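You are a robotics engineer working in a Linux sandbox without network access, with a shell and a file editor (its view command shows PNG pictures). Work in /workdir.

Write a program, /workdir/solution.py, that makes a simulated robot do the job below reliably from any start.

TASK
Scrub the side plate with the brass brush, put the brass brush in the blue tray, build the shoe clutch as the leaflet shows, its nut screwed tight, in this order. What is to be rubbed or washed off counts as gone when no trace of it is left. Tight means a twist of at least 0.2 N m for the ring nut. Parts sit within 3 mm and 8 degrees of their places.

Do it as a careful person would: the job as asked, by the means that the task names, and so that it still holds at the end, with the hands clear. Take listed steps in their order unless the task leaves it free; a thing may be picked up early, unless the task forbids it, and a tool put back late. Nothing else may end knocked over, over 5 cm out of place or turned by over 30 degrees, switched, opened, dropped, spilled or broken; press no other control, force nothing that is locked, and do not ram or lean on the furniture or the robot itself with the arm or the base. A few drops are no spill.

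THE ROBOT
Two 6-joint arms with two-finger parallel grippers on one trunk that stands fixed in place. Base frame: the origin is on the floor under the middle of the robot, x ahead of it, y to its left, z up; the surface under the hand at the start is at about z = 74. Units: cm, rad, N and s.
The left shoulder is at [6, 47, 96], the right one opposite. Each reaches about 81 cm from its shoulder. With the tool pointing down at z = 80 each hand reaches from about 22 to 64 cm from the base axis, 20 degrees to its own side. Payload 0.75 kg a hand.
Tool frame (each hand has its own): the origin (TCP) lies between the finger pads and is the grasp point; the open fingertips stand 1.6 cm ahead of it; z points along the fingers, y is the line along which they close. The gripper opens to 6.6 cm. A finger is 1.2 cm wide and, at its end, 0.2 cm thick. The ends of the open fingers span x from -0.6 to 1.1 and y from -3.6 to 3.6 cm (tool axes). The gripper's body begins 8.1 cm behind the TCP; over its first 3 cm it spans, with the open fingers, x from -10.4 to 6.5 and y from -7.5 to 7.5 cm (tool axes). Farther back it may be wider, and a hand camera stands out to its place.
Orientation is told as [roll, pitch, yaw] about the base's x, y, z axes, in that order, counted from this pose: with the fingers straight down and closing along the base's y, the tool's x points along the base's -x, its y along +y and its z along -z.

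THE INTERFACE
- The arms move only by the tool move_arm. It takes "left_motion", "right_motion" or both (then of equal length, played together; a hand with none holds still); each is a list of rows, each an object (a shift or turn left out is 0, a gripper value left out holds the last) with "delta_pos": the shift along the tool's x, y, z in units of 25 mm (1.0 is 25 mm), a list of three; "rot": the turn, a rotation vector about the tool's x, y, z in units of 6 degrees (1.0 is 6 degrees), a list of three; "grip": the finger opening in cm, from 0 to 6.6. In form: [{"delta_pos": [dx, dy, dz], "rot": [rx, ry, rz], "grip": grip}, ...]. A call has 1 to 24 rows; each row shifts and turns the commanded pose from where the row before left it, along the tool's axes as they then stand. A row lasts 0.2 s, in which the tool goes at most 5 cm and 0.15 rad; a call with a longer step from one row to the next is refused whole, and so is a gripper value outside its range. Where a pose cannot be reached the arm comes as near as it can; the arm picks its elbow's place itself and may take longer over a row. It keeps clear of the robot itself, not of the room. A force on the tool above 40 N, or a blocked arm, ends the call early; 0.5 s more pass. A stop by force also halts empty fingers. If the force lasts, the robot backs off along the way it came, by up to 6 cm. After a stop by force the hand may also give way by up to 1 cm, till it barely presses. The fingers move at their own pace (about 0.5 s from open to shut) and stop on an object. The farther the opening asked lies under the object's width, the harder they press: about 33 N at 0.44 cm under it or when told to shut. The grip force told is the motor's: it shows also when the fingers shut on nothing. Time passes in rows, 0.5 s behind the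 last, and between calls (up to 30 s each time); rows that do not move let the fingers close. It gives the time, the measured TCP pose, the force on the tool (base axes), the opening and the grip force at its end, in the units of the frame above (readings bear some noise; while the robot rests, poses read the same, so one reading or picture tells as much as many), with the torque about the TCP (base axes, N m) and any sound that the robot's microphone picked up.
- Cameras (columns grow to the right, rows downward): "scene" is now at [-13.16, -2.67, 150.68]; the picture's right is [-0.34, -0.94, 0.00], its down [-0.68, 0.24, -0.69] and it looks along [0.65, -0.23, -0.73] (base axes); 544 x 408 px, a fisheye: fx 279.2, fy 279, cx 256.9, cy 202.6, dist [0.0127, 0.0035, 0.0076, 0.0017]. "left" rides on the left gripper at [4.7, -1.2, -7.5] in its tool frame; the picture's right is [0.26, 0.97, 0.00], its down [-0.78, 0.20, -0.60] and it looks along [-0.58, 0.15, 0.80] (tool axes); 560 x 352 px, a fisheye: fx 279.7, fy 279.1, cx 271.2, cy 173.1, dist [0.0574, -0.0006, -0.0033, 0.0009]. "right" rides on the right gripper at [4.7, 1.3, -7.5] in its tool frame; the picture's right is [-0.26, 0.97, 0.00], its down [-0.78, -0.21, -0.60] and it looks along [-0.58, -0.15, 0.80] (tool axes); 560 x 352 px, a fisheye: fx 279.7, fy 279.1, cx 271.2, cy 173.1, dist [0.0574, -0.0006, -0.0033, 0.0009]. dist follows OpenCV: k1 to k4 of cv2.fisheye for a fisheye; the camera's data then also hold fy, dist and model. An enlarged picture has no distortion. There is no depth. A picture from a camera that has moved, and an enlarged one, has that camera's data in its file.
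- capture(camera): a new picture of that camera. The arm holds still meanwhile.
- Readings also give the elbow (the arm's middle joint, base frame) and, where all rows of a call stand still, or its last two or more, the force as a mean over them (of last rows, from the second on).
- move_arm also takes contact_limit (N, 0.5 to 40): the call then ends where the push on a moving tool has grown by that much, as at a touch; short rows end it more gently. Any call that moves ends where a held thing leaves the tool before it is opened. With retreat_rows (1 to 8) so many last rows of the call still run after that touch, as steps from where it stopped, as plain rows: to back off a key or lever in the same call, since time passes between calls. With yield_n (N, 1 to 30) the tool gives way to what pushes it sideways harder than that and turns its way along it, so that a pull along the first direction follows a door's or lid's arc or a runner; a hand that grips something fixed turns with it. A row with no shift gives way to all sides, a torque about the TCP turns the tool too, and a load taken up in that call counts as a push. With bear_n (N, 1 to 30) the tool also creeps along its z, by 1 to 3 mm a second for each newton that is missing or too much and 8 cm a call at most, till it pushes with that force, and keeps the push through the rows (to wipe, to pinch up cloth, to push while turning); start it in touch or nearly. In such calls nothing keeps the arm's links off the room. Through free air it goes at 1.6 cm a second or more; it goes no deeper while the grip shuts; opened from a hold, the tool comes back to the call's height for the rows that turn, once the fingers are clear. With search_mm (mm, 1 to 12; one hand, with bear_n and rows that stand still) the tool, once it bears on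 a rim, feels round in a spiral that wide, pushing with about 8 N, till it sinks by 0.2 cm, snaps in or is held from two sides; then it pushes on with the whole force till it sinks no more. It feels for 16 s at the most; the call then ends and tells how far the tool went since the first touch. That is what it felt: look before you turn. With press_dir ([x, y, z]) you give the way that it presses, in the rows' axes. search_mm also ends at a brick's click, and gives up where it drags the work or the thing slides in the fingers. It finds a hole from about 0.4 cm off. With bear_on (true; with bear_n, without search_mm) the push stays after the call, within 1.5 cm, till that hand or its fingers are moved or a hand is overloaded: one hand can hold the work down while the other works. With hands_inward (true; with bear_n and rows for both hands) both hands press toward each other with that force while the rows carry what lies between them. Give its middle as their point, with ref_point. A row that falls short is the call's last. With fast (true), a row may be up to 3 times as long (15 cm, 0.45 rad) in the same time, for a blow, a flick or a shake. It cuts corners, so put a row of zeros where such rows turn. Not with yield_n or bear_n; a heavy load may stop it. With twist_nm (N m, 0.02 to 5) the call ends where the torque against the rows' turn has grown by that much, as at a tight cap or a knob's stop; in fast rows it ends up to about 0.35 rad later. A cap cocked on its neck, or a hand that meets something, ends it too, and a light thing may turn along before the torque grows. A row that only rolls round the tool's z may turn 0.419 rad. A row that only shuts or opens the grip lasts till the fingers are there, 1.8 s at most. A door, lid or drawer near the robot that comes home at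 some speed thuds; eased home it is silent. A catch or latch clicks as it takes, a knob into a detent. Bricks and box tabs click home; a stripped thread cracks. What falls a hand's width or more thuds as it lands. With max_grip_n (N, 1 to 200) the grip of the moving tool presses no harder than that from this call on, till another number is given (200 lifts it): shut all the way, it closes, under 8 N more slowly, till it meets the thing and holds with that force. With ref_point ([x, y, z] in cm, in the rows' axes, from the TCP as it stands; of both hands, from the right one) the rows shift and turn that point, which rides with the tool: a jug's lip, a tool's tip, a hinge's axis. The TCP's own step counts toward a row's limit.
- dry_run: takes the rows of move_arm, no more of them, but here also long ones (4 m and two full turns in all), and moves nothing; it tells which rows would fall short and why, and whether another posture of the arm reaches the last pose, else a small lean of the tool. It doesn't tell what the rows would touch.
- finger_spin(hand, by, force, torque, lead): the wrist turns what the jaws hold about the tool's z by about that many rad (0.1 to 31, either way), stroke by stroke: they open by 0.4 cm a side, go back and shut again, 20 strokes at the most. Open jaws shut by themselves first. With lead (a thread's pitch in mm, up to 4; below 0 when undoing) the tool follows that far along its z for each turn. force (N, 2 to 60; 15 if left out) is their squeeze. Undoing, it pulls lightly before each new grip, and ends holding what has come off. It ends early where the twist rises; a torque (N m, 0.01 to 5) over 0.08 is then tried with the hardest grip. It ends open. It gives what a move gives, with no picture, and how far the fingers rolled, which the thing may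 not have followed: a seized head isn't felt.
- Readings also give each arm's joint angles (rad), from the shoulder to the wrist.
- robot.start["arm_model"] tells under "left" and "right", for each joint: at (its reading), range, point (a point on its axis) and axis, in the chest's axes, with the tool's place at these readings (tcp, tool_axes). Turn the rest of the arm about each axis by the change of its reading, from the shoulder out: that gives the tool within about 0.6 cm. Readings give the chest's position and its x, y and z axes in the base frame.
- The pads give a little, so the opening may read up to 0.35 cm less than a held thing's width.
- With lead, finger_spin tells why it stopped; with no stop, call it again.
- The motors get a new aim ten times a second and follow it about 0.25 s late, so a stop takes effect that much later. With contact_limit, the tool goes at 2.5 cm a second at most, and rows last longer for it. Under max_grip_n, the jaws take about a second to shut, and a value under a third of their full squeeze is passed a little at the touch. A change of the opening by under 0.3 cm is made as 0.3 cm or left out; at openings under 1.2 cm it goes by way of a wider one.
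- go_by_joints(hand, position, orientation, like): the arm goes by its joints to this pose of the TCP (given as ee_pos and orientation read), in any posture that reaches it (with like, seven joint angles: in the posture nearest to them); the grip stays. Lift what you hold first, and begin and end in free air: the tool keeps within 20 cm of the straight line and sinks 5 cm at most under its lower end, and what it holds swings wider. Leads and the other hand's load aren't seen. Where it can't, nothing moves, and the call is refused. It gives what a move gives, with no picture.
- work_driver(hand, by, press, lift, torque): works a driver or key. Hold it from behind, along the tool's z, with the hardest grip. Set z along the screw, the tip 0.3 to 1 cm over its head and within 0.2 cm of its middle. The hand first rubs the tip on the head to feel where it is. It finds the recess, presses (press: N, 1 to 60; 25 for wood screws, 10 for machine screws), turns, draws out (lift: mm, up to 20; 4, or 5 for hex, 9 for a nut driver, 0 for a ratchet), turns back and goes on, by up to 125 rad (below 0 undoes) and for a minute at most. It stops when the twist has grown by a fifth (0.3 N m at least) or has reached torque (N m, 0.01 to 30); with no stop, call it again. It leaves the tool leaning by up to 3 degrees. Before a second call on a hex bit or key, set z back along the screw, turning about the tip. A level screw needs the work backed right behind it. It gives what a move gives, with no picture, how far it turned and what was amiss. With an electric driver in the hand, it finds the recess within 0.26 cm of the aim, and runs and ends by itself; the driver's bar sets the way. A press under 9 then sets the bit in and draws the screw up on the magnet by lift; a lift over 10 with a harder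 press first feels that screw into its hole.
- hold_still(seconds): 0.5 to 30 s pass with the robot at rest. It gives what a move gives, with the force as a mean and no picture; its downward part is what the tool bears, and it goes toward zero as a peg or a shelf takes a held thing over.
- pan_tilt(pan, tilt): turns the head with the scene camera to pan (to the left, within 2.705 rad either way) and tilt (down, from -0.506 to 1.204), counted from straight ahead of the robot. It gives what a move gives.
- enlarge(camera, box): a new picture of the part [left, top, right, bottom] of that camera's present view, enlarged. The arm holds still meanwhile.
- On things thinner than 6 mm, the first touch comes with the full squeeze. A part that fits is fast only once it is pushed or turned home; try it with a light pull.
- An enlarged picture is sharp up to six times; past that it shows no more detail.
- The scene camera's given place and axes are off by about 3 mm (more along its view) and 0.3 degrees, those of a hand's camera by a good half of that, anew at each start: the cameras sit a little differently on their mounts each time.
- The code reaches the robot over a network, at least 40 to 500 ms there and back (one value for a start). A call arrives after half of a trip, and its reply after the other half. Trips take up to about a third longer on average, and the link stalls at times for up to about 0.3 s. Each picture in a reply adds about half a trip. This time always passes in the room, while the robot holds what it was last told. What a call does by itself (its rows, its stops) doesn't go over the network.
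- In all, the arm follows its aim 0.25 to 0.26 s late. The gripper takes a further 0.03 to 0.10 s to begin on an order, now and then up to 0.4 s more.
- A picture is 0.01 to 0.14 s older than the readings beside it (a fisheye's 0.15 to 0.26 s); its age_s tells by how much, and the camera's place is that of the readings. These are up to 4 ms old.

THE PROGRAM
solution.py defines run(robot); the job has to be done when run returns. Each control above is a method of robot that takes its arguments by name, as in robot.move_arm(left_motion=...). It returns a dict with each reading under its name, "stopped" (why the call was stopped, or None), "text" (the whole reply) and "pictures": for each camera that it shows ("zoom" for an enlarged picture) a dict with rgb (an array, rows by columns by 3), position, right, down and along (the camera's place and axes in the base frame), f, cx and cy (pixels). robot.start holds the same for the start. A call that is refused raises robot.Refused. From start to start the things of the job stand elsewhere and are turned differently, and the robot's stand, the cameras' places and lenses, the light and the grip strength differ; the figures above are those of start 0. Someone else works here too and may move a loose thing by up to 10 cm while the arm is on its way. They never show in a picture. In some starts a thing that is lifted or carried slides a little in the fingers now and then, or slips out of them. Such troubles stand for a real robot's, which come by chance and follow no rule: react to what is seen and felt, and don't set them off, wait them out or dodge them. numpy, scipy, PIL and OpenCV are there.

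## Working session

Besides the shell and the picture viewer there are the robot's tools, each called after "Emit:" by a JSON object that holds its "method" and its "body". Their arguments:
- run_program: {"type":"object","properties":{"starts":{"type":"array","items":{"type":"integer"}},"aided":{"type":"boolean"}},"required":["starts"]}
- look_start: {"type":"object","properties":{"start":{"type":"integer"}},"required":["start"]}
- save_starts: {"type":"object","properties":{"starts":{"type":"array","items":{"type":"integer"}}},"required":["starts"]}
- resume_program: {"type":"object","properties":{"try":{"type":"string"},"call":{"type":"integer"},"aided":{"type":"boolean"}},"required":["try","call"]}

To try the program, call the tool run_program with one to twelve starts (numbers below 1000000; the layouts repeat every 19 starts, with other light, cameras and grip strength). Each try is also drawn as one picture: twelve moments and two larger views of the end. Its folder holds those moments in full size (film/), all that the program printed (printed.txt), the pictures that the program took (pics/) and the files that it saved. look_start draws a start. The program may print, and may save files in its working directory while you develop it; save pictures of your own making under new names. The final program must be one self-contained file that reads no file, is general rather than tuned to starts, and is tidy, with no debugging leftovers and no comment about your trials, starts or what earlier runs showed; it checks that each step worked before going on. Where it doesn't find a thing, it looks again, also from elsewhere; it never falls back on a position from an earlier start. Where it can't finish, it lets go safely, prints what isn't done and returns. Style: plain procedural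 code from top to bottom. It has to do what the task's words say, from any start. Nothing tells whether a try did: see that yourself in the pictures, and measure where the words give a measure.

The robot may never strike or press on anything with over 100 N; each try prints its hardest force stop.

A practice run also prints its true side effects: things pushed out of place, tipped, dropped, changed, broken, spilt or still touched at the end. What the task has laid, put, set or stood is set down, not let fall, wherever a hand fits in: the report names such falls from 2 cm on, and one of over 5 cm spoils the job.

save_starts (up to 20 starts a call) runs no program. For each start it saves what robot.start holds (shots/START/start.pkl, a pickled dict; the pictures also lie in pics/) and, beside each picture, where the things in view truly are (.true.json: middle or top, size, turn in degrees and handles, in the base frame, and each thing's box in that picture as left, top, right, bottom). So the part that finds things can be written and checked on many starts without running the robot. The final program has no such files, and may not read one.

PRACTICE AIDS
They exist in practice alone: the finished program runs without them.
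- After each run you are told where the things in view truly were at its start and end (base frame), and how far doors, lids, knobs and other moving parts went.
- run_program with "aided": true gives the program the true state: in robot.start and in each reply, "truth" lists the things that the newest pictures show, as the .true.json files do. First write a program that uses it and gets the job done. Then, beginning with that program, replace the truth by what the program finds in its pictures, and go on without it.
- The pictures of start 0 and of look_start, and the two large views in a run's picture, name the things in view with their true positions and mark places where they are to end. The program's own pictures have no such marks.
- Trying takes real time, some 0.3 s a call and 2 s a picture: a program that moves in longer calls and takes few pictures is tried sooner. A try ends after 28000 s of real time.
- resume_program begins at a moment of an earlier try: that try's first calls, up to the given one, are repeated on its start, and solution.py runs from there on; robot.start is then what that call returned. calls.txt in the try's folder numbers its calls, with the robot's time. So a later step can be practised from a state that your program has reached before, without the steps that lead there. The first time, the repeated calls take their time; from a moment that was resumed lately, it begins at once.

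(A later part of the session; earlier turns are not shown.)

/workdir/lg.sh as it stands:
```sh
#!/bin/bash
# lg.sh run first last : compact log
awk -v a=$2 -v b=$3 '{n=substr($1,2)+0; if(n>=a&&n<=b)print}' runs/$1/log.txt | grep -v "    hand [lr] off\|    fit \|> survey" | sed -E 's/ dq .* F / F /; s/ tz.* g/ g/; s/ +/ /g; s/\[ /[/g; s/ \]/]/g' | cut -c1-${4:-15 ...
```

```bash
cd /workdir; cat src/i_build.py
```

```text
# ---------------------------------------------------------------- building the clutch

SHAFT_STEP, THREAD_PITCH, NUT_OPENING = 8.04, 0.175, 4.6
TIGHT = 0.2  # N m
PAD_FRICTION = 0.3  # N m; at about this twist the pads slip on the nut, and may ride off it
twists, growth = [], []  # the twist of each stroke while the nut runs free, and how much more it is near its seat


def at_height(goal, z):
    return raised_by(goal, pose_of("holder")[2, 3] + z - goal[2, 3])


def misfit(name, goal):
    """How far beside and how far above their places the holes of a part are, at the worst."""
    holes = HOLES[world[name][0]["name"]]
    error = apply(pose_of(name), holes) - apply(goal, holes)
    return norm(error[:, :2], axis=1).max(), error[:, 2].max()


def hover(robot, hand, goal, look, tolerance):
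    """Bring the load to a pose in free air, correcting by sight till its holes are in line."""
    for _ in range(5):
        settle(robot, hand, load_to(hand, goal))
        look()
        if misfit(arms[hand]["holds"], goal)[0] < tolerance:
            break


def sink(robot, hand, goal, look, in_line=np.inf):
    """Lower the load straight down, then if need be, and if it is so nearly in line, toward the goal and harder.

    Gives whether it went down."""
    name = arms[hand]["holds"]
    for harder in (False, True):
        above = (pose_of(name) - goal)[2, 3]
        aim = raised_by(goal, max(above - 0.9, -0.3)) if harder else raised_by(pose_of(name), -above)
        follow(robot, hand, straight(tool_pose(hand), load_to(hand, aim), 0.35))
        look()
        beside, above = misfit(name, goal)
        if above < 0.3 or beside > in_line:
            break
    return above < 0.3


def slip_over(robot, hand, goal, top, depth, look, tolerance=0.07):
    """Bring the holes of the load over pins that end at height top, and so deep onto them."""
    for _ in range(4):
        hover(robot, hand, at_height(goal, top + 0.4), look, tolerance)
        if sink(robot, hand, at_height(goal, top - depth), look, 0.2):
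            return
        follow(robot, hand, [raised_by(tool_pose(hand), 0.5)])
    raise Failed(f"the {arms[hand]['holds']} does not go on")


def approach_holder(robot, hand, goal):
    travel(robot, hand, viewpoint(hand, load_to(hand, goal)))
    look_at(robot, hand, "holder", 2.5)
    travel(robot, hand, load_to(hand, goal))
    look_at(robot, hand, "holder", 0.8)


def check_seat(robot, hand, name, seat):
    """Look whether a part that was let go lies in its seat, and count it as built if so."""
    count_as_built(name, seat)
    picture = hand_picture(robot, hand, middle_of("holder"), 7)
    seen, _ = fit(picture, world["holder"][0], [pose_of("holder")], 0.8, (), (0.5, 0.05))
    count_as_loose(name)
    picture = seen_from(picture, pose_of("holder") @ inverse(seen) @ camera_pose(picture))
    world[name] = (LOOSE[name], see_thing(picture, hand, name, 0.8))
    beside, above = misfit(name, seat)
    if beside > 0.2 or not -0.5 < above < 0.2:
        raise Failed(f"the {name} lies {beside:.1f} cm beside and {above:.1f} cm above its seat")
    count_as_built(name, seat)


def fit_shoe(robot, name):
    hand, goal = fetch(robot, name, [raised_by(seat, 0.6) for seat in seats_for(name)], GRASPS["shoe"], 3.0)

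    def finger_room():
        return hand_gaps(load_to(hand, goal)[None], arms[hand]["width"], [(HOLDER, pose_of("holder"))])[0][0]

    def look():
        look_at(robot, hand, "holder")
        if misfit(name, goal)[1] > 0.5 and finger_room() < -0.22:
            raise Failed(f"the {name} has slid so that a finger would meet the shaft")

    def would_drop_home():
        return misfit(name, goal)[0] < 0.12 and finger_room() > -0.12

    approach_holder(robot, hand, at_height(goal, PIN_TOP + 1.3))
    slip_over(robot, hand, goal, PIN_TOP, 0.7, look)
    if not any(sink(robot, hand, goal, look) or tries and would_drop_home() for tries in range(3)):
        raise Failed(f"the {name} does not go on its second pin")
    let_go(robot, hand, 0.7)
    check_seat(robot, hand, name, at_height(goal, DISC_TOP))


def rub_plate_home(robot):
    """Slide a plate that lies on the ends of the pins about under the fingertips, wider at each try, till its holes find them."""
    pose = pose_of("plate")
    seat = min((on_holder(PIN_TOP, a) for a in (0, 120, 240)), key=lambda seat: norm(seat - pose))
    shift, yaw = (seat - pose)[:3, 3] * [1, 1, 0], wrap(yaw_of(seat) - yaw_of(pose))
    ease = {hand: np.minimum(*(grasp_ease(hand, "plate", place, FINGERTIPS_ON_PLATE) for place in (pose, seat))) for hand in HANDS}
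    hand, k = max(itertools.product(HANDS, range(len(ease["left"]))), key=lambda way: ease[way[0]][way[1]] - FINGERTIPS_ON_PLATE["cost"][way[1]])
    if ease[hand][k] < -0.3:
        raise Failed("no hand can reach the plate on the pins")
    tool = raised_by(reach_for(robot, hand, "plate", some(FINGERTIPS_ON_PLATE, k)), -0.3)
    pressing, path = raised_by(tool, feel_down(robot, hand, tool) - 0.4), []
    widest = np.clip(0.3 * sum(len(arm["tried"]) for arm in arms.values()), 0.9, 1.6)
    for share in np.linspace(0, 1, 72):
        lined_up, sway = min(6 * share, 1), widest * np.sin(np.pi * share)
        turned = turned_about(pressing, middle_of("plate"), (lined_up * yaw + sway * rad(8) * np.sin(27 * share)) * UP)
        path.append(shifted(turned, lined_up * shift + polar(sway, 6 * 360 * share)))
    follow(robot, hand, path)
    let_go(robot, hand, 0)
    check_seat(robot, hand, "plate", at_height(seat, PLATE_SEAT))


def fit_plate(robot):
    """Bring the tipped plate over the shaft and onto the pin beside the fingers; let go, it drops on the others."""
    if norm((middle_of("plate") - middle_of("holder"))[:2]) < 1.8 and lean_of(pose_of("plate")) < rad(20):
        return rub_plate_home(robot)
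    hand, seat = fetch(robot, "plate", [on_holder(SHAFT_TOP + 1, a) for a in (0, 120, 240)], GRASPS["plate"], 0.5)
    outward = unit(apply(seat @ inverse(arms[hand]["in_hand"]), TIP) * [1, 1, 0] - seat[:3, 3] * [1, 1, 0])
    pin = max(apply(seat, HOLES["plate"]), key=lambda hole: hole @ outward)
    goal = turned_about(seat, pin, rad(PLATE_TIP) * np.cross(UP, outward))

    def look():
        look_at(robot, hand, "holder")

    approach_holder(robot, hand, at_height(goal, SHAFT_TOP + 1.5))
    hover(robot, hand, at_height(goal, SHAFT_TOP + 0.8), look, 0.3)
    go(robot, hand, load_to(hand, at_height(goal, PIN_TOP + 2)))
    look()
    slip_over(robot, hand, goal, PIN_TOP + (goal - seat)[2, 3], 0.5, look)
    let_go(robot, hand, 0.7)
    check_seat(robot, hand, "plate", at_height(seat, PLATE_SEAT))


def fit_drum(robot):
    """The drum hides the shaft from the hand that holds it, so the other hand watches from the side.

    The arm cannot raise it out there, so it comes from above and from the shoulder's side, and only sinks."""
    hand, goal = fetch(robot, "drum", [on_holder(DRUM_SEAT, a) for a in range(0, 360, 10)], GRASPS["drum"], 9.0)
    watcher, inward = other(hand), polar(-1, np.degrees(bearing(hand, goal[:3, 3])))

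    def look(reach=0.6):
        check_load(hand)
        picture = hand_picture(robot, watcher, middle_of("drum"), 9)
        arms[hand]["in_hand"] = inverse(tool_pose(hand)) @ see_thing(picture, watcher, "drum", reach)
        carry_along(hand)

    def over_shaft(short, height):
        return load_to(hand, shifted(at_height(goal, SHAFT_TOP + height), short * inward))

    stations = [] if is_on_shaft("drum") else [(0.7, 3.0), (0.2, 2.0), (0, 1.2), (0, 0.6)]
    if stations:
        travel(robot, hand, over_shaft(2.5, 4.0))
    aim_camera(robot, watcher, middle_of("holder") + 3 * UP, rad(20), 29)
    for reach in (3.0, 0.4):
        look_at(robot, watcher, "holder", reach)
    look(2.5 if stations else 1.0)
    for short, height in stations:
        go(robot, hand, over_shaft(short, height))
        look(0.9)
    for z in (SHAFT_TOP - 1.0, SHAFT_STEP - 1.0, DRUM_SEAT + 1.8, DRUM_SEAT):
        if (pose_of("drum") - at_height(goal, z))[2, 3] > 0 and not any(sink(robot, hand, at_height(goal, z), look) for _ in range(4)):
            break
    if not is_on_shaft("drum"):
        raise Failed("the drum does not go on")
    let_go(robot, hand)
    check_seat(robot, watcher, "drum", goal)


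def fit_nut(robot):
    """Set the nut on the end of the shaft, till it rests on the thread.

    Its faces look alike, but only one takes the thread; upside down, it slides on down to the drum."""
    if is_on_shaft("nut") and middle_of("nut")[2] < on_holder(THREAD_TOP)[2, 3]:
        world["nut"] = (NUT, posed_at(NUT, middle_of("nut"), OVERTURNED))
        done.add("finding the nut's top")
    either_way = "finding the nut's top" not in done and lean_of(pose_of("nut")) > rad(60)
    ways = (UPRIGHT, OVERTURNED) if either_way else (UPRIGHT,)
    goals = [on_holder(THREAD_TOP + NUT_HEIGHT / 2, a) @ posed_at(NUT, O, way) for a in range(0, 360, 10) for way in ways]
    hand, goal = fetch(robot, "nut", goals, GRASPS["nut"], 2.5)
    if goal[2, 2] < 0:
        flip = posed_at(NUT, NUT["middle"], OVERTURNED)
        goal, arms[hand]["in_hand"] = goal @ flip, arms[hand]["in_hand"] @ flip
        carry_along(hand)

    def look():
        look_at(robot, hand, "holder")

    approach_holder(robot, hand, at_height(goal, SHAFT_TOP + 1.6))
    slip_over(robot, hand, goal, SHAFT_TOP, 0.7, look)
    let_go(robot, hand)
    check_seat(robot, hand, "nut", goal)


def fit_next_part(robot):
    """The shoe nearest to the holder comes first, and before that one that was lost from sight there."""
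    def distance(name):
        if name in world:
            return norm(middle_of(name) - middle_of("holder"))
        return 0 if name in last_seen and is_by_holder(LOOSE[name], last_seen[name]) else np.inf

    name = min((name for name in LOOSE if name not in built and seats_for(name)), key=distance)
    search_for(robot, name)
    if name in SHOES and name not in built:
        fit_shoe(robot, name)
    elif name not in built:
        {"plate": fit_plate, "drum": fit_drum, "nut": fit_nut}[name](robot)


def best_stroke(nut):
    """The hand and grasp with the most room to turn the nut, and four yaws of the nut along their stroke."""
    yaws, strokes = rad(np.arange(-270, 270, 3)), []
    poses = np.array([frame(nut[:3, 3], rot_z(yaw)) for yaw in yaws])
    things = things_near(nut[:3, 3], 30, but=["nut"])
    for hand, (grasp, _, _) in itertools.product(HANDS, pinches(0.5 * UP, polar(1, 0), 0, (33, 40, 45, 50, 55))):
        fingers, body = hand_gaps(poses @ grasp, OPEN, things)
        elbow = joints_for(hand, as_read(hand, poses @ grasp))[:, 2]
        free = (joint_room(hand, poses @ grasp) > 0.03) & (elbow > 0.6) & (fingers > 0.2) & (body > 1.5)
        for is_free, run in itertools.groupby(range(len(yaws)), free.__getitem__):
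            run = yaws[list(run)]
            if is_free and len(run) > 5:
                stations = run.mean() + min(np.ptp(run), rad(96)) * np.linspace(0.5, -0.5, 4)
                strokes.append((min(len(run), 50) - 10 * grasp[2, 2] - 10 * (grasp[2, 0] > 0), hand, grasp, stations))
    if not strokes:
        raise Failed("no hand can turn the nut")
    return max(strokes, key=lambda stroke: stroke[0])[1:]


def turn_nut_down(robot, heights):
    """Turn the nut stroke by stroke about its own axis, noting its height, till the pads slip on it at its seat.

    Gives by how much the twist has grown there."""
    hand, grasp, yaws = best_stroke(on_holder(NUT_SEAT))
    arm, errors = arms[hand], {}

    def tool(yaw, rise=0.0):
        return frame(on_holder(heights[-1] + rise)[:3, 3], rot_z(yaw)) @ grasp

    def swing(stations, rise):
        """The way round the nut by these yaws; the arm's error differs from one to the next."""
        marks, path = [arm["read"] @ inverse(grasp)], []
        for yaw in stations:
            arm.update(errors.get(yaw, {}))
            marks.append(as_read(hand, tool(yaw, rise)) @ inverse(grasp))
        for start, end in zip(marks, marks[1:]):
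            count = rows_between(start, end, swing=0.135)
            path += [as_true(hand, between(start, end, k / count) @ grasp) for k in range(1, count + 1)]
        return path

    def look(yaw, reach):
        """Note the arm's error at a yaw; a change of it means that the holder has crept, and holds for all yaws."""
        picture = look_at(robot, hand, "holder", reach)
        if yaw in errors:
            creep = arm["offset"] - errors[yaw]["offset"]
            errors.update({key: dict(error, offset=error["offset"] + creep) for key, error in errors.items()})
        errors[yaw] = dict(offset=arm["offset"], twist=arm["twist"])
        return picture

    def measure(picture, span):
        """How much higher than expected the nut is seen."""
        found = fit_above(picture, NUT, on_holder(heights[-1]), np.arange(-span, span + 0.01, 0.025))
        return found[0] if found else 0.0

    park(robot, other(hand))
    travel(robot, hand, backed_off(tool(yaws[0]), 3.5), NUT_OPENING)
    look_at(robot, hand, "holder", 2.5)
    go(robot, hand, tool(yaws[0], 0.9))
    rises = []
    for yaw in yaws:
        move(robot, hand, swing([yaw], 0.9))
        rises.append(measure(look(yaw, 1.5), 1.2))
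    if heights[-1] > THREAD_TOP - 0.15 and abs(np.median(rises)) > 0.5:
        raise Failed("the nut does not rest on the thread")
    heights[-1] = max(heights[-1] + np.median(rises), NUT_SEAT)
    stations, turned, misses = yaws, 0.0, 0
    while len(growth) < 16 and not (len(growth) > 5 and min(growth[-4:]) > 0.22):
        move(robot, hand, swing(stations[::-1][1:], 0.0))
        heights[-1] = max(heights[-1] + 0.5 * measure(look(stations[0], 0.9), 0.3), NUT_SEAT)
        for _ in range(3):
            if norm((tool_pose(hand) - tool(stations[0]))[:3, 3]) > 0.2:
                follow(robot, hand, [tool(stations[0])])
                look(stations[0], 0.6)
        set_grip(robot, hand, 0)
        if 2.2 < arm["width"] < 3.1:
            advance = THREAD_PITCH * np.ptp(stations) / (2 * np.pi)
            follow(robot, hand, swing(stations[1:], -advance - 0.05))
            turned, twist = turned + advance, arm["torque"][2]
            heights.append(max(heights[-1] - advance, NUT_SEAT))
            world["nut"] = (NUT, on_holder(heights[-1]))
            if heights[-1] < NUT_SEAT + 0.3 and twists:
                has_ridden_off = arm["width"] < 2 and heights[-2] < NUT_SEAT + 0.15
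                growth.append(PAD_FRICTION if has_ridden_off else twist - np.median(twists))
            else:
                twists.append(twist)
        else:
            misses += 1
        set_grip(robot, hand, NUT_OPENING)
        if misses > 3:
            raise Failed("the fingers miss the nut")
        if turned > 2.5 or turned > 0.5 and heights[-1] > THREAD_TOP - 0.2:
            raise Failed("the nut does not come down the thread")
        stations = yaws[2:] if growth and growth[-1] > 0.13 and heights[-1] < NUT_SEAT + 0.15 else yaws
    let_go(robot, hand, 0.4)
    return sorted(growth)[-2]


def screw_nut(robot):
    """While it is turned the nut counts as loose; after a trouble it stays so unless it has taken the thread."""
    heights = [built["nut"][1][2, 3]]
    count_as_loose("nut")
    try:
        if turn_nut_down(robot, heights) < TIGHT:
            doubts.append("the nut is down on the drum, but the twist was not felt to grow enough")
        done.add("tightening")
    finally:
        if heights[-1] < THREAD_TOP - 0.2:
            count_as_built("nut", on_holder(heights[-1]))
```

```bash
cd /workdir; grep -n "Trouble" runs/018_start99/log.txt | head -8 | cut -c1-200; cat log_tail.py
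```

```text
# ---- development only
import pickle, time as _time, os as _os
_LOG = open("log.txt", "w"); _N = [0, 0.0]; _T = []
np.set_printoptions(precision=2, suppress=True, linewidth=200)
def say(*a):
    print(f"[{_N[0]} {_N[1]:.0f}]", *a, file=_LOG, flush=True)
class Spy:
    def __init__(s, r): s.r = r; s.start = r.start; s.Refused = r.Refused; s.last = r.start
    def __getattr__(s, n):
        def call(**k):
            rep = getattr(s.r, n)(**k); _N[0] += 1; _N[1] = rep.get("t", _N[1])
            if "left_ee_pos" in rep: s.last = rep
            if n in ("enlarge", "capture"): _T[:] = rep.get("truth") or []
            odd = [l for l in rep["text"].split("\n") if not l.startswith(("left_", "right_", "t:", "chest", "head pan", "truth", "stops so far", "stopped in row")) and "joints allow" not in l and n not in ("enlarge", "capture")]
            if rep.get("stopped") or odd: say("  !", n, rep.get("stopped"), " | ".join(odd)[:400])
            return rep
        return call
def _state(): return dict(arms={h: {k: v for k, v in a.items() if k != "lens"} for h, a in arms.items()}, world={n: (t["name"], p) for n, (t, p) in world.items()}, built={n: (t["name"], p) for n, (t, p) in built.items()})
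_zoom = zoom
def zoom(robot, camera, lens, point, radius):
    p = _zoom(robot, camera, lens, point, radius); p["n"] = _N[0]
    q = {k: v for k, v in p.items() if k != "rgb"}; q["jpg"] = cv2.imencode(".jpg", p["rgb"], [1, 97])[1]
    with open("looks.pkl", "ab") as f: pickle.dump(dict(n=_N[0], camera=camera, pic=q, state=_state(), truth=list(_T)), f)
    return p
_fit = fit
def fit(picture, thing, guesses, reach, *a, **k):
    pose, q = _fit(picture, thing, guesses, reach, *a, **k)
    g = min(guesses, key=lambda g: norm(g - pose))
    if "mask" in picture: say("    fit", thing["name"], f"q{q:.2f}", "d", apply(pose, thing["middle"]) - apply(g, thing["middle"]), "r", np.degrees(turn_vector(pose @ inverse(g))).round(1), len(guesses))
    with open("looks.pkl", "ab") as f: pickle.dump(dict(fit=picture.get("n"), name=thing["name"], pose=inverse(camera_pose(picture)) @ pose, q=q), f)
    return pose, q
_follow = follow
def follow(robot, hand, path, opening=None, **o):
    a = arms[hand]; w0 = a["way"].copy(); s = tool_pose(hand); ok = _follow(robot, hand, path, opening, **o); T = tool_pose(hand)
    dq = (joints_for(hand, a["read"]) - joints_for(hand, as_read(hand, path[-1]))) * 1000
    say("  move", hand[0], len(path), "to", path[-1][:3, 3], "by", path[-1][:3, 3] - s[:3, 3], "err", T[:3, 3] - path[-1][:3, 3], "dq", " ".join(f"{d:.0f}{'*' if x != y else ''}" for d, x, y in zip(dq, w0, a["way"])), "F", np.round(robot.last[hand + "_contact_force"]), f"w{a['width']:.2f} e{joints_for(hand, a['read'])[2]:.2f} s{strain(hand, T):.0f} tz{robot.last[hand + '_torque'][2]:.2f} g{robot.last[hand + '_grip_force']:.1f}", "" if ok else "STOP")
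    return ok
def _traced(name, show=None):
    f = globals()[name]
    def g(*a, **k):
        say(name, *[x for x in a if isinstance(x, (str, float, int))]); t = _time.process_time()
        try: r = f(*a, **k)
        except Failed as e: say(name, "FAILED", e); raise
        if show: say("   ->", name, show(a, r), f"cpu{_time.process_time() - t:.1f}")
        return r
    globals()[name] = g
def _pit(T): return f"p{np.degrees(np.arccos(-T[2, 2])):.0f}{'f' if T[2, 0] > .1 else ''}"
_traced("plan_move", lambda a, r: "none" if not r[1] else f"{r[1]} merit {r[0]:.2f} {_pit(pose_of(a[0]) @ r[2]['pose'])}>{_pit(r[3] @ r[2]['pose'])} to {r[3][:3, 3]} yaw {np.degrees(yaw_of(r[3])):.0f} goal {r[4]}")
_traced("survey", lambda a, r: {n: (middle_of(n).round(1).tolist(), round(np.degrees(lean_of(pose_of(n))))) for n in world if n not in ("surroundings",)})
_traced("take", lambda a, r: f"w {arms[a[1]]['width']} of {a[3]['width']} in hand d {apply(arms[a[1]]['in_hand'] @ a[3]['pose'], TIP) - TIP} r {np.degrees(turn_vector(arms[a[1]]['in_hand'] @ a[3]['pose'])).round(1)}")
_traced("best_stroke", lambda a, r: f"{r[0]} {_pit(r[1])} {np.degrees(r[2])}")
_traced("fit_above", lambda a, r: r and round(r[0], 2))
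_traced("turn_nut_down", lambda a, r: r)
_traced("drag_nearer")
_traced("plan_hand_over", lambda a, r: f"merit {r[0]:.2f} " + (f"{r[1][0]} at {r[1][2][:3, 3]} goal {r[2] is not None}" if r[1] else ""))
_traced("rusty_sectors", lambda a, r: r.astype(int))
_traced("scrub_sector", lambda a, r: r)
for _n in ("put_down", "let_go", "check_seat", "slip_over", "sink", "approach_holder", "hand_over", "set_aside", "free_hand", "look_from_hand", "find_on_holder", "fit_shoe", "fit_plate", "rub_plate_home", "reach_for", "check_lie", "fit_drum", "fit_nut"): _traced(_n)
_correct = correct_hand
def correct_hand(hand, T):
    _correct(hand, T); a = arms[hand]; say("    hand", hand[0], "off", a["offset"], "twist", np.degrees(turn_vector(a["twist"])).round(1), "band", (a["band"] * 1000).round())
_misfit = misfit
def misfit(name, goal):
    r = _misfit(name, goal); holes = HOLES[world[name][0]["name"]]
    say("    misfit", f"z{goal[2, 3] - BOARD_Z:.2f}", *(apply(pose_of(name), holes) - apply(goal, holes)), "r", np.degrees(turn_vector(pose_of(name) @ inverse(goal))).round(1))
    return r
def truth(*names): return [(t["name"][:12], t.get("centre"), t.get("yaw"), t.get("tilt")) for t in _T if any(n in t["name"] for n in names) and "centre" in t and "board" not in t["name"]]
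_look_at = look_at
def look_at(robot, hand, fixture, reach=0.4):
    r = _look_at(robot, hand, fixture, reach)
    if "drum" in built and "nut" in world and fixture == "holder": say("    NUT", f"z{pose_of('nut')[2, 3] - BOARD_Z:.2f}", truth("nut", "drive"))
    return r
def _step(f):
    def g(robot):
        say("=====", f.__name__)
        try: f(robot); say("OK", f.__name__)
        except Exception as e: say("FAILED STEP", f.__name__, repr(e)); raise
    return g
STEPS = tuple((t, _step(f), d) for t, f, d in STEPS)
_run = run
def after(robot): pass
def before(robot): pass
def run(robot):
    robot = Spy(robot); before(robot); _run(robot); say("END", steps_left()); after(robot)
```

```bash
cd /workdir; grep -n "FAILED STEP" runs/018_start99/log.txt | head -6 | cut -c1-200; grep -n "out of reach" runs/018_start99/log.txt | head -5 | cut -c1-500
```

```text
347:[214 376] FAILED STEP fit_next_part Failed('the shoe 3 is not where it was seen')
481:[289 476] FAILED STEP fit_next_part Failed('the shoe 1 has slipped out of the right hand')
505:[302 494] FAILED STEP fit_next_part Failed('the shoe 1 is not where it was seen')
537:[316 517] FAILED STEP fit_next_part Failed('the right arm did not get through: out of reach')
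560:[327 532] FAILED STEP fit_next_part Failed('the right arm did not get through: out of reach')
584:[338 546] FAILED STEP fit_next_part Failed('the right arm did not get through: out of reach')
532:[316 517]   ! move_arm None right hand out of reach, approached as far as the arm can: row 5 (row 5: the arm would meet the robot's body; short by 1.7 cm and 0.07 rad)
534:[316 517] reach_for FAILED the right arm did not get through: out of reach
535:[316 517] take FAILED the right arm did not get through: out of reach
536:[316 517] fit_shoe FAILED the right arm did not get through: out of reach
537:[316 517] FAILED STEP fit_next_part Failed('the right arm did not get through: out of reach')
```

```bash
cd /workdir; ./lg.sh 018_start99 286 330 330
```

```text
[287 474] move r 6 to [29.74 -18.81 79.63] by [0. 0. 2.5] err [-0.1 -0.07 0.11] F [5. 10. -10.] w2.53 e1.58 s-12 g27.7 
[288 474] -> take w 2.53 of 2.6 in hand d [-0.01 0.03 -0.07] r [-3.3 0.2 4.] cpu1.0
[288 474] put_down right
[289 476] ! move_arm stopped in row 5 (right hand): the held thing left the tool; the commanded pose is now the measured one 
[289 476] move r 21 to [38.29 -20.01 80.06] by [8.64 -1.12 0.32] err [-8.79 1. 2.67] F [-4. -6. -1.] w0.00 e1.57 s-13 g22.2 STOP
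[289 476] put_down FAILED the shoe 1 has slipped out of the right hand
[289 476] fit_shoe FAILED the shoe 1 has slipped out of the right hand
[289 476] FAILED STEP fit_next_part Failed('the shoe 1 has slipped out of the right hand')
[289 476] free_hand left
[289 476] free_hand right
[289 476] let_go right 0.8
[291 479] move r 3 to [29.18 -17.47 86.39] by [-0.33 1.52 3.63] err [0.18 -0.15 -0.09] F [1. 1. -8.] w0.79 e1.49 s-11 g0.0 
[293 486] move r 28 to [28. -44. 98.] by [-1.36 -26.38 11.71] err [0.22 -0.07 0.09] F [8. 1. 3.] w0.79 e2.04 s-30 g0.1 
[293 486] survey
[300 486] ===== fit_next_part
[300 486] fit_shoe shoe 1
[300 486] plan_move shoe 1 3.0
[300 486] -> plan_move right merit 0.80 p33f>p5 to [34.8 -20.98 75.2] yaw 0 goal False cpu1.0
[300 486] take right shoe 1
[300 486] reach_for right shoe 1
[301 494] move r 11 to [28.52 -16.93 80.66] by [0.29 27.21 -17.38] err [0.07 -0.43 -0.19] F [-4. -8. 5.] w4.09 e1.63 s-13 g0.1 
[301 494] check_lie right shoe 1
[302 494] check_lie FAILED the shoe 1 is not where it was seen
[302 494] reach_for FAILED the shoe 1 is not where it was seen
[302 494] take FAILED the shoe 1 is not where it was seen
[302 494] fit_shoe FAILED the shoe 1 is not where it was seen
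[302 494] FAILED STEP fit_next_part Failed('the shoe 1 is not where it was seen')
[302 494] free_hand left
[302 494] free_hand right
[302 494] let_go right 0.8
[304 500] move r 3 to [27.45 -15.78 83.88] by [-1.17 1.52 3.43] err [-0.09 0.01 0.1] F [1. 0. -8.] w4.91 e1.57 s-12 g0.1 
[305 503] move r 11 to [28. -44. 98.] by [0.64 -28.22 14.02] err [0.22 0.26 0.33] F [8. 2. 1.] w4.91 e2.03 s-30 g0.1 
[305 503] survey
[312 503] ===== fit_next_part
[312 503] fit_shoe shoe 1
[312 503] plan_move shoe 1 3.0
[312 503] -> plan_move right merit 0.79 p23f>p13 to [34.8 -20.98 75.2] yaw 0 goal False cpu1.0
[312 503] take right shoe 1
[312 503] reach_for right shoe 1
[313 511] move r 13 to [28.27 -19.11 81.59] by [0.04 24.67 -16.71] err [0.03 -0.1 -0.12] F [-3. -7. 4.] w4.00 e1.87 s-17 g0.1 
[313 511] check_lie right shoe 1
[316 517] ! move_arm None right hand out of reach, approached as far as the arm can: row 5 (row 5: the arm would meet the robot's body; short by 1.7 cm and 0.07 rad)
[316 517] move r 8 to [27.8 -21.11 78.22] by [-0.5 -1.9 -3.44] err [0.3 1.08 2.22] F [4. 9. -6.] w4.00 e2.11 s-20 g0.1 STOP
[316 517] reach_for FAILED the right arm did not get through: out of reach
[316 517] take FAILED the right arm did not get through: out of reach
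[316 517] fit_shoe FAILED the right arm did not get through: out of reach
[316 517] FAILED STEP fit_next_part Failed('the right arm did not get through: out of reach')
[316 517] free_hand left
[316 517] free_hand right
[316 517] let_go right 0.8
[318 520] move r 3 to [26.19 -20.03 83.93] by [-1.81 0.02 3.49] err [-0.13 0. 0.57] F [4. 8. -7.] w4.80 e2.14 s-21 g0.1 
[319 523] move r 14 to [28. -44. 98.] by [1.94 -23.97 13.5] err [-0.37 -0.06 -0.12] F [1. 0. -7.] w4.80 e2.07 s-30 g0.1 
[319 523] survey
[326 523] ===== fit_next_part
[326 523] fit_shoe shoe 1
[326 523] plan_move shoe 1 3.0
[326 523] -> plan_move left merit -1.33 p53>p24 to [53.44 2.9 79.1] yaw 120 goal True cpu0.5
[326 523] plan_hand_over shoe 1 3.0
[326 523] -> plan_hand_over merit -0.23 right at [33.07 4.21 87.83] goal False cpu0.6
[326 523] hand_over shoe 1 right
[326 523] take right shoe 1
[326 523] reach_for right shoe 1
[327 532] ! move_arm None right hand out of reach, approached as far as the arm can: row 17 (row 17: joint 2, 5 at its end (1 is at the shoulder); short by 0.7 cm and 0.035 rad)
[327 532] move r 16 to [35.43 -15.71 79.38] by [7.8 28.39 -18.42] err [-0.51 0.21 0.48] F [-10. -10. 5.] w2.99 e0.48 s-1 g0.0 STOP
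[327 532] reach_for FAILED the right arm did not get through: out of reach
[327 532] take FAILED the right arm did not get through: out of reach
[327 532] hand_over FAILED the right arm did not get through: out of reach
[327 532] fit_shoe FAILED the right arm did not get through: out of reach
[327 532] FAILED STEP fit_next_part Failed('the right arm did not get through: out of reach')
[327 532] free_hand left
[327 532] free_hand right
[327 532] let_go right 0.8
[329 534] ! move_arm None right hand out of reach, approached as far as the arm can: row 1 (row 1: joint 2, 5 at its end (1 is at the shoulder); short by 0.8 cm and 0.035 rad)
[329 534] move r 1 to [35.21 -15.2 80.66] by [0.32 0.24 0.8] err [-0.37 -0.28 -0.96] F [-16. -16. 4.] w3.81 e0.46 s-1 g0.0 STOP
[330 538] move r 15 to [28. -44. 98.] by [-6.84 -28.52 18.3] err [0.03 0.32 0.14] F [9. 3. 2.] w3.81 e2.04 s-30 g0.2 
[330 538] survey
```

View /workdir/runs/018_start99/film.png

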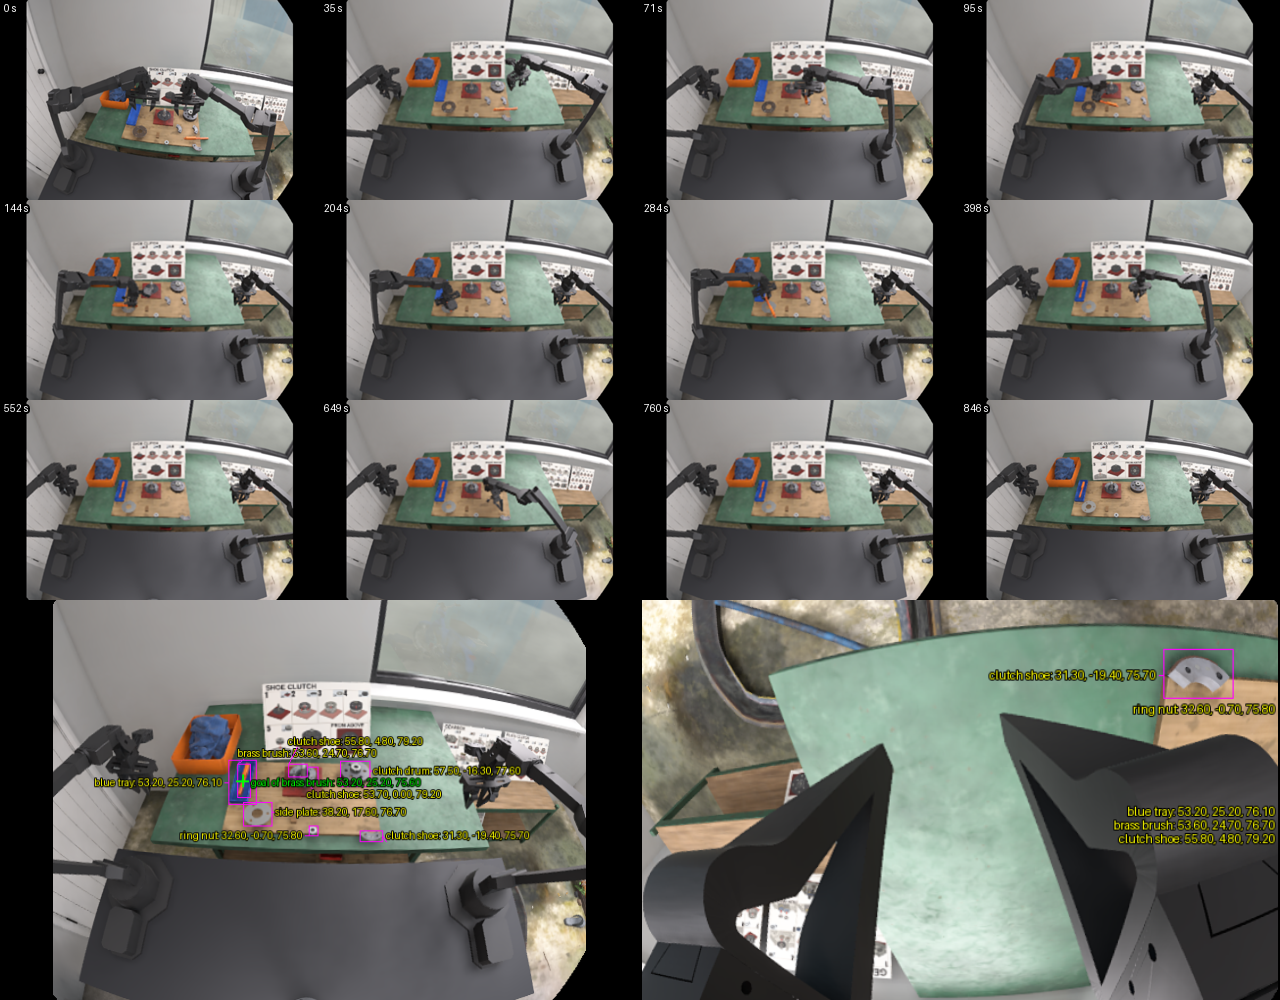

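```bash
cd /workdir; ./lg.sh 018_start99 330 700 260 | grep "> plan\|! move\|FAILED STEP" | head -70; grep "> survey" runs/018_start99/log.txt | tail -3 | cut -c1-600
```

```text
[337 538] -> plan_move left merit -1.48 p53>p24 to [53.44 2.9 79.1] yaw 120 goal True cpu0.4
[337 538] -> plan_hand_over merit -0.24 right at [34.34 7.91 86.7] goal False cpu0.5
[338 546] ! move_arm None right hand out of reach, approached as far as the arm can: row 15 (row 15: joint 2, 5 at its end (1 is at the shoulder); short by 0.6 cm and 0.017 rad)
[338 546] FAILED STEP fit_next_part Failed('the right arm did not get through: out of reach')
[340 548] ! move_arm None right hand out of reach, approached as far as the arm can: row 1 (row 1: joint 2, 5 at its end (1 is at the shoulder); short by 1.0 cm and 0.017 rad)
[348 552] -> plan_move left merit -1.46 p53>p24 to [53.44 2.9 79.1] yaw 120 goal True cpu0.5
[348 552] -> plan_hand_over merit -0.22 right at [34.22 3.18 89.6] goal False cpu0.6
[349 560] ! move_arm None right hand out of reach, approached as far as the arm can: row 15 (row 15: joint 2, 5 at its end (1 is at the shoulder); short by 0.3 cm and 0.017 rad)
[349 560] FAILED STEP fit_next_part Failed('the right arm did not get through: out of reach')
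[351 563] ! move_arm None right hand out of reach, approached as far as the arm can: row 1 (row 1: joint 2, 5 at its end (1 is at the shoulder); short by 0.5 cm and 0.017 rad)
[359 566] -> plan_move left merit -1.48 p53>p24 to [53.45 2.9 79.1] yaw 120 goal True cpu0.5
[359 566] -> plan_hand_over merit -0.23 right at [37.21 -8.78 84.76] goal False cpu0.6
[360 575] ! move_arm None right hand out of reach, approached as far as the arm can: row 15 (row 15: joint 2, 5 at its end (1 is at the shoulder); short by 0.4 cm and 0.017 rad)
[360 575] FAILED STEP fit_next_part Failed('the right arm did not get through: out of reach')
[362 577] ! move_arm None right hand out of reach, approached as far as the arm can: row 1 (row 1: joint 2, 5 at its end (1 is at the shoulder); short by 0.7 cm and 0.017 rad)
[370 581] -> plan_move left merit -1.44 p53>p24 to [53.44 2.9 79.1] yaw 120 goal True cpu0.5
[370 581] -> plan_hand_over merit -0.23 right at [34.25 5.56 87.12] goal False cpu0.7
[371 590] ! move_arm None right hand out of reach, approached as far as the arm can: row 15 (row 15: joint 2, 5 at its end (1 is at the shoulder); short by 1.0 cm and 0.052 rad)
[371 590] FAILED STEP fit_next_part Failed('the right arm did not get through: out of reach')
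[373 592] ! move_arm None right hand out of reach, approached as far as the arm can: row 1 (row 1: joint 2, 5 at its end (1 is at the shoulder); short by 1.3 cm and 0.017 rad)
[381 596] -> plan_move left merit -1.43 p53>p24 to [53.45 2.9 79.1] yaw 120 goal True cpu0.5
[381 596] -> plan_hand_over merit -0.23 right at [40.8 0.72 84.09] goal False cpu0.6
[382 604] ! move_arm None right hand out of reach, approached as far as the arm can: row 15 (row 15: joint 2, 5 at its end (1 is at the shoulder); short by 0.4 cm and 0.017 rad)
[382 604] FAILED STEP fit_next_part Failed('the right arm did not get through: out of reach')
[384 606] ! move_arm None right hand out of reach, approached as far as the arm can: row 1 (row 1: joint 2, 5 at its end (1 is at the shoulder); short by 0.7 cm and 0.017 rad)
[392 610] -> plan_move left merit -1.42 p53>p24 to [53.44 2.9 79.1] yaw 120 goal True cpu0.5
[392 610] -> plan_hand_over merit -0.24 right at [36.52 5.81 89.4] goal False cpu0.7
[393 619] ! move_arm None right hand out of reach, approached as far as the arm can: row 15 (row 15: joint 2, 5 at its end (1 is at the shoulder); short by 1.0 cm and 0.052 rad)
[393 619] FAILED STEP fit_next_part Failed('the right arm did not get through: out of reach')
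[395 621] ! move_arm None right hand out of reach, approached as far as the arm can: row 2 (row 2: joint 2 at its end (1 is at the shoulder); short by 1.0 cm and 0.0 rad)
[403 625] -> plan_move left merit -1.43 p53>p24 to [53.44 2.9 79.1] yaw 120 goal True cpu0.5
[403 625] -> plan_hand_over merit -0.25 right at [38.99 -0.49 88.5] goal False cpu0.6
[404 634] ! move_arm None right hand out of reach, approached as far as the arm can: row 15 (row 15: joint 2, 5 at its end (1 is at the shoulder); short by 0.7 cm and 0.035 rad)
[404 634] FAILED STEP fit_next_part Failed('the right arm did not get through: out of reach')
[406 636] ! move_arm None right hand out of reach, approached as far as the arm can: row 2 (row 2: joint 2, 5 at its end (1 is at the shoulder); short by 1.2 cm and 0.0 rad)
[414 640] -> plan_move left merit -1.42 p53>p24 to [53.44 2.9 79.1] yaw 120 goal True cpu0.6
[414 640] -> plan_hand_over merit -0.24 right at [34.31 -8.35 86.83] goal False cpu0.7
[415 649] ! move_arm None right hand out of reach, approached as far as the arm can: row 15 (row 15: joint 2, 5 at its end (1 is at the shoulder); short by 0.5 cm and 0.017 rad)
[415 649] FAILED STEP fit_next_part Failed('the right arm did not get through: out of reach')
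[417 651] ! move_arm None right hand out of reach, approached as far as the arm can: row 1 (row 1: joint 2, 5 at its end (1 is at the shoulder); short by 1.0 cm and 0.017 rad)
[425 655] -> plan_move left merit -1.46 p53>p24 to [53.44 2.9 79.1] yaw 120 goal True cpu0.5
[425 655] -> plan_hand_over merit -0.22 right at [41.49 3.26 86.85] goal False cpu0.6
[426 663] ! move_arm None right hand out of reach, approached as far as the arm can: row 15 (row 15: joint 2, 5 at its end (1 is at the shoulder); short by 1.1 cm and 0.052 rad)
[426 663] FAILED STEP fit_next_part Failed('the right arm did not get through: out of reach')
[428 666] ! move_arm None right hand out of reach, approached as far as the arm can: row 2 (row 2: joint 2, 5 at its end (1 is at the shoulder); short by 0.8 cm and 0.0 rad)
[436 670] -> plan_move left merit -1.41 p53>p24 to [53.44 2.9 79.1] yaw 120 goal True cpu0.5
[436 670] -> plan_hand_over merit -0.24 right at [35.86 14.77 87.46] goal False cpu0.6
[437 678] ! move_arm None right hand out of reach, approached as far as the arm can: row 15 (row 15: joint 2, 5 at its end (1 is at the shoulder); short by 0.6 cm and 0.035 rad)
[437 678] FAILED STEP fit_next_part Failed('the right arm did not get through: out of reach')
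[439 680] ! move_arm None right hand out of reach, approached as far as the arm can: row 1 (row 1: joint 2, 5 at its end (1 is at the shoulder); short by 1.0 cm and 0.017 rad)
[447 684] -> plan_move left merit -1.46 p53>p24 to [53.45 2.9 79.1] yaw 120 goal True cpu0.5
[447 684] -> plan_hand_over merit -0.22 right at [38.46 -13.9 86.27] goal False cpu0.6
[448 692] ! move_arm None right hand out of reach, approached as far as the arm can: row 15 (row 15: joint 2, 5 at its end (1 is at the shoulder); short by 0.9 cm and 0.035 rad)
[448 692] FAILED STEP fit_next_part Failed('the right arm did not get through: out of reach')
[450 694] ! move_arm None right hand out of reach, approached as far as the arm can: row 1 (row 1: joint 2, 5 at its end (1 is at the shoulder); short by 0.9 cm and 0.017 rad)
[458 698] -> plan_move left merit -1.47 p49f>p33f to [53.44 2.9 79.1] yaw 120 goal True cpu0.5
[458 698] -> plan_hand_over merit -0.23 right at [33.74 4.48 87.43] goal False cpu0.6
[459 707] ! move_arm None right hand out of reach, approached as far as the arm can: row 15 (row 15: joint 2, 5 at its end (1 is at the shoulder); short by 0.5 cm and 0.017 rad)
[459 707] FAILED STEP fit_next_part Failed('the right arm did not get through: out of reach')
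[461 709] ! move_arm None right hand out of reach, approached as far as the arm can: row 1 (row 1: joint 2, 5 at its end (1 is at the shoulder); short by 0.6 cm and 0.017 rad)
[469 713] -> plan_move left merit -1.42 p53>p24 to [53.45 2.9 79.1] yaw 120 goal True cpu0.5
[469 713] -> plan_hand_over merit -0.23 right at [35.75 5.37 84.52] goal False cpu0.6
[470 721] ! move_arm None right hand out of reach, approached as far as the arm can: row 16 (row 16: joint 2, 5 at its end (1 is at the shoulder); short by 0.8 cm and 0.035 rad)
[470 721] FAILED STEP fit_next_part Failed('the right arm did not get through: out of reach')
[472 723] ! move_arm None right hand out of reach, approached as far as the arm can: row 1 (row 1: joint 2, 5 at its end (1 is at the shoulder); short by 0.5 cm and 0.017 rad)
[480 727] -> plan_move left merit -1.47 p53>p24 to [53.45 2.9 79.1] yaw 120 goal True cpu0.5
[480 727] -> plan_hand_over merit -0.22 right at [34.88 -7.94 87.98] goal False cpu0.6
[481 736] ! move_arm None right hand out of reach, approached as far as the arm can: row 15 (row 15: joint 2, 5 at its end (1 is at the shoulder); short by 0.6 cm and 0.017 rad)
[481 736] FAILED STEP fit_next_part Failed('the right arm did not get through: out of reach')
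[483 738] ! move_arm None right hand out of reach, approached as far as the arm can: row 1 (row 1: joint 2, 5 at its end (1 is at the shoulder); short by 0.9 cm and 0.017 rad)
[546 814]    -> survey {'board': ([47.9, 3.1, 75.2], 0), 'holder': ([53.4, 2.9, 79.2], 0), 'tray': ([53.3, 25.1, 76.1], 0), 'brush': ([53.5, 24.7, 76.9], 3), 'shoe 1': ([31.1, -19.6, 75.6], 42), 'plate': ([38.1, 17.5, 76.8], 0), 'drum': ([57.6, -16.4, 78.1], 0), 'nut': ([32.5, -0.9, 75.8], 2)} cpu1.3
[557 828]    -> survey {'board': ([47.9, 3.1, 75.2], 0), 'holder': ([53.4, 2.9, 79.2], 0), 'tray': ([53.3, 25.1, 76.1], 0), 'brush': ([53.5, 24.7, 76.9], 3), 'shoe 1': ([31.1, -19.6, 75.6], 42), 'plate': ([38.1, 17.5, 76.8], 0), 'drum': ([57.6, -16.4, 78.0], 0), 'nut': ([32.5, -0.9, 75.8], 2)} cpu1.3
[568 843]    -> survey {'board': ([47.9, 3.1, 75.2], 0), 'holder': ([53.4, 2.9, 79.2], 0), 'tray': ([53.3, 25.1, 76.1], 0), 'brush': ([53.5, 24.7, 76.9], 3), 'shoe 1': ([31.1, -19.6, 75.6], 42), 'plate': ([38.1, 17.5, 76.8], 0), 'drum': ([57.6, -16.4, 78.1], 0), 'nut': ([32.5, -0.9, 75.8], 2)} cpu1.2
```

```bash
cd /workdir; cat t_state.py t_plan.py | head -120
```

```text
from dev import *
import dev
def restore(run,n):
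    L=looks(run); n=max(k for k in L if k<=n); st=L[n]['state']
    world.clear(); built.clear(); arms.clear(); arms.update(st['arms'])
    built.update({k:(SH[t],p) for k,(t,p) in st['built'].items()})
    world.update({k:(SH[t],p) for k,(t,p) in st['world'].items()}); world['holder']=(assembly_shape(),pose_of('holder')); world['surroundings']=(surroundings_shape(pose_of('board')),pose_of('board'))
    for a in arms.values(): a['tried']=[]
    return L
def explain(name,goals,grasps,rise,top=3):
    F=goal_options(name,goals,grasps,rise,HANDS); G=grasps.get('pose_at_goal',grasps['pose'])
    for h in HANDS:
        e,g=F[h]; print(h,'offset',arms[h]['offset'],'twist',np.degrees(turn_vector(arms[h]['twist'])).round(1))
        here=grasp_ease(h,name,pose_of(name),grasps)
        for k in np.argsort(grasps['cost']-e)[:top]:
            T=goals[g[k]]@G[k]; f,b=hand_gaps(T[None],grasps['width'][k]+.15,things_near(O,np.inf,but=[name]))
            print(f"  k{k} goal{g[k]} ease {e[k]:.2f} here {here[k]:.2f} cost {grasps['cost'][k]:.2f} reach {reach_ease(h,name,T,rise):.2f} p{np.degrees(np.arccos(-T[2,2])):.0f} fing {f[0]:.2f} body {b[0]:.1f}",*[joints_for(h,as_read(h,x))[[1,2,4]] for x in (T,raised_by(T,rise),backed_off(T,4.5))])
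from dev import *
import dev,json,os
def load(i):
    world.clear(); built.clear()
    s=pickle.load(open(f'shots/{i}/start.pkl','rb'))
    class R: start=s
    wake_arms(R)
    T=json.load(open(f'shots/{i}/pics/000_scene.true.json'))['things']
    f=sorted(glob.glob(f'runs/00[67]_start{i}/log.pkl'))[-1]; pics=[e.get('pic',e) for e in pickle.load(open(f,'rb'))]
    def z(robot,camera,lens,point,radius):
        if radius>40: return pics[1]
        return min(pics[1:],key=lambda p:np.abs(project(p,point)-272).max() if p is not pics[1] else 272-radius*p['f']/100*.8)
    head['lens']=pics[0]; dev.zoom=z; survey(None)
def desc(name,p):
    m,h,g,to,fin=p; T=to@g['pose']; P=pose_of(name)@g['pose']
    pit=lambda T:f"{np.degrees(np.arccos(-T[2,2])):.0f}{'f' if T[2,0]>.1 else ''}"
    return f"{h[0]} {m:.2f} p{pit(P)}>{pit(T)}"+('' if fin else f" via({to[0,3]:.0f},{to[1,3]:.0f})")
def sim(name,goals,grasps,rise,hands=HANDS):
    out=[]
    for k in range(3):
        p=plan_move(name,goals,grasps,rise,hands)
        if p[0]<-.6: out.append('FAIL'); break
        out.append(desc(name,p)); world[name]=(world[name][0],p[3])
        if p[4]: break
    else: out.append('LOOP')
    return name+': '+', '.join(out)
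if __name__=='__main__':
  for i in [int(a) for a in sys.argv[1:]]:
    load(i); H=pose_of('holder'); t0=time.time(); out=[]; world.pop('brush')
    for k,n in enumerate(SHOES):
        out.append(sim(n,[H@frame(3.9*UP,rot_z(rad(120*k)))],GRASPS['shoe'],3.0)); world[n]=(SHOE,H@frame(DISC_TOP*UP,rot_z(rad(120*k))))
    out.append(sim('plate',[H@frame(10.8*UP,rot_z(rad(120*k))) for k in range(3)],GRASPS['plate'],0.5)); world.pop('plate')
    out.append(sim('drum',[H@frame(3.4*UP,rot_z(rad(a))) for a in range(0,360,10)],GRASPS['drum'],9.0))
    out.append(sim('nut',[H@posed_at(NUT,8.8*UP,rot_z(rad(a))@w) for a in range(0,360,10) for w in (UPRIGHT,OVERTURNED)],GRASPS['nut'],2.5))
    print(i,f'{time.time()-t0:.0f}s',' | '.join(out))
```

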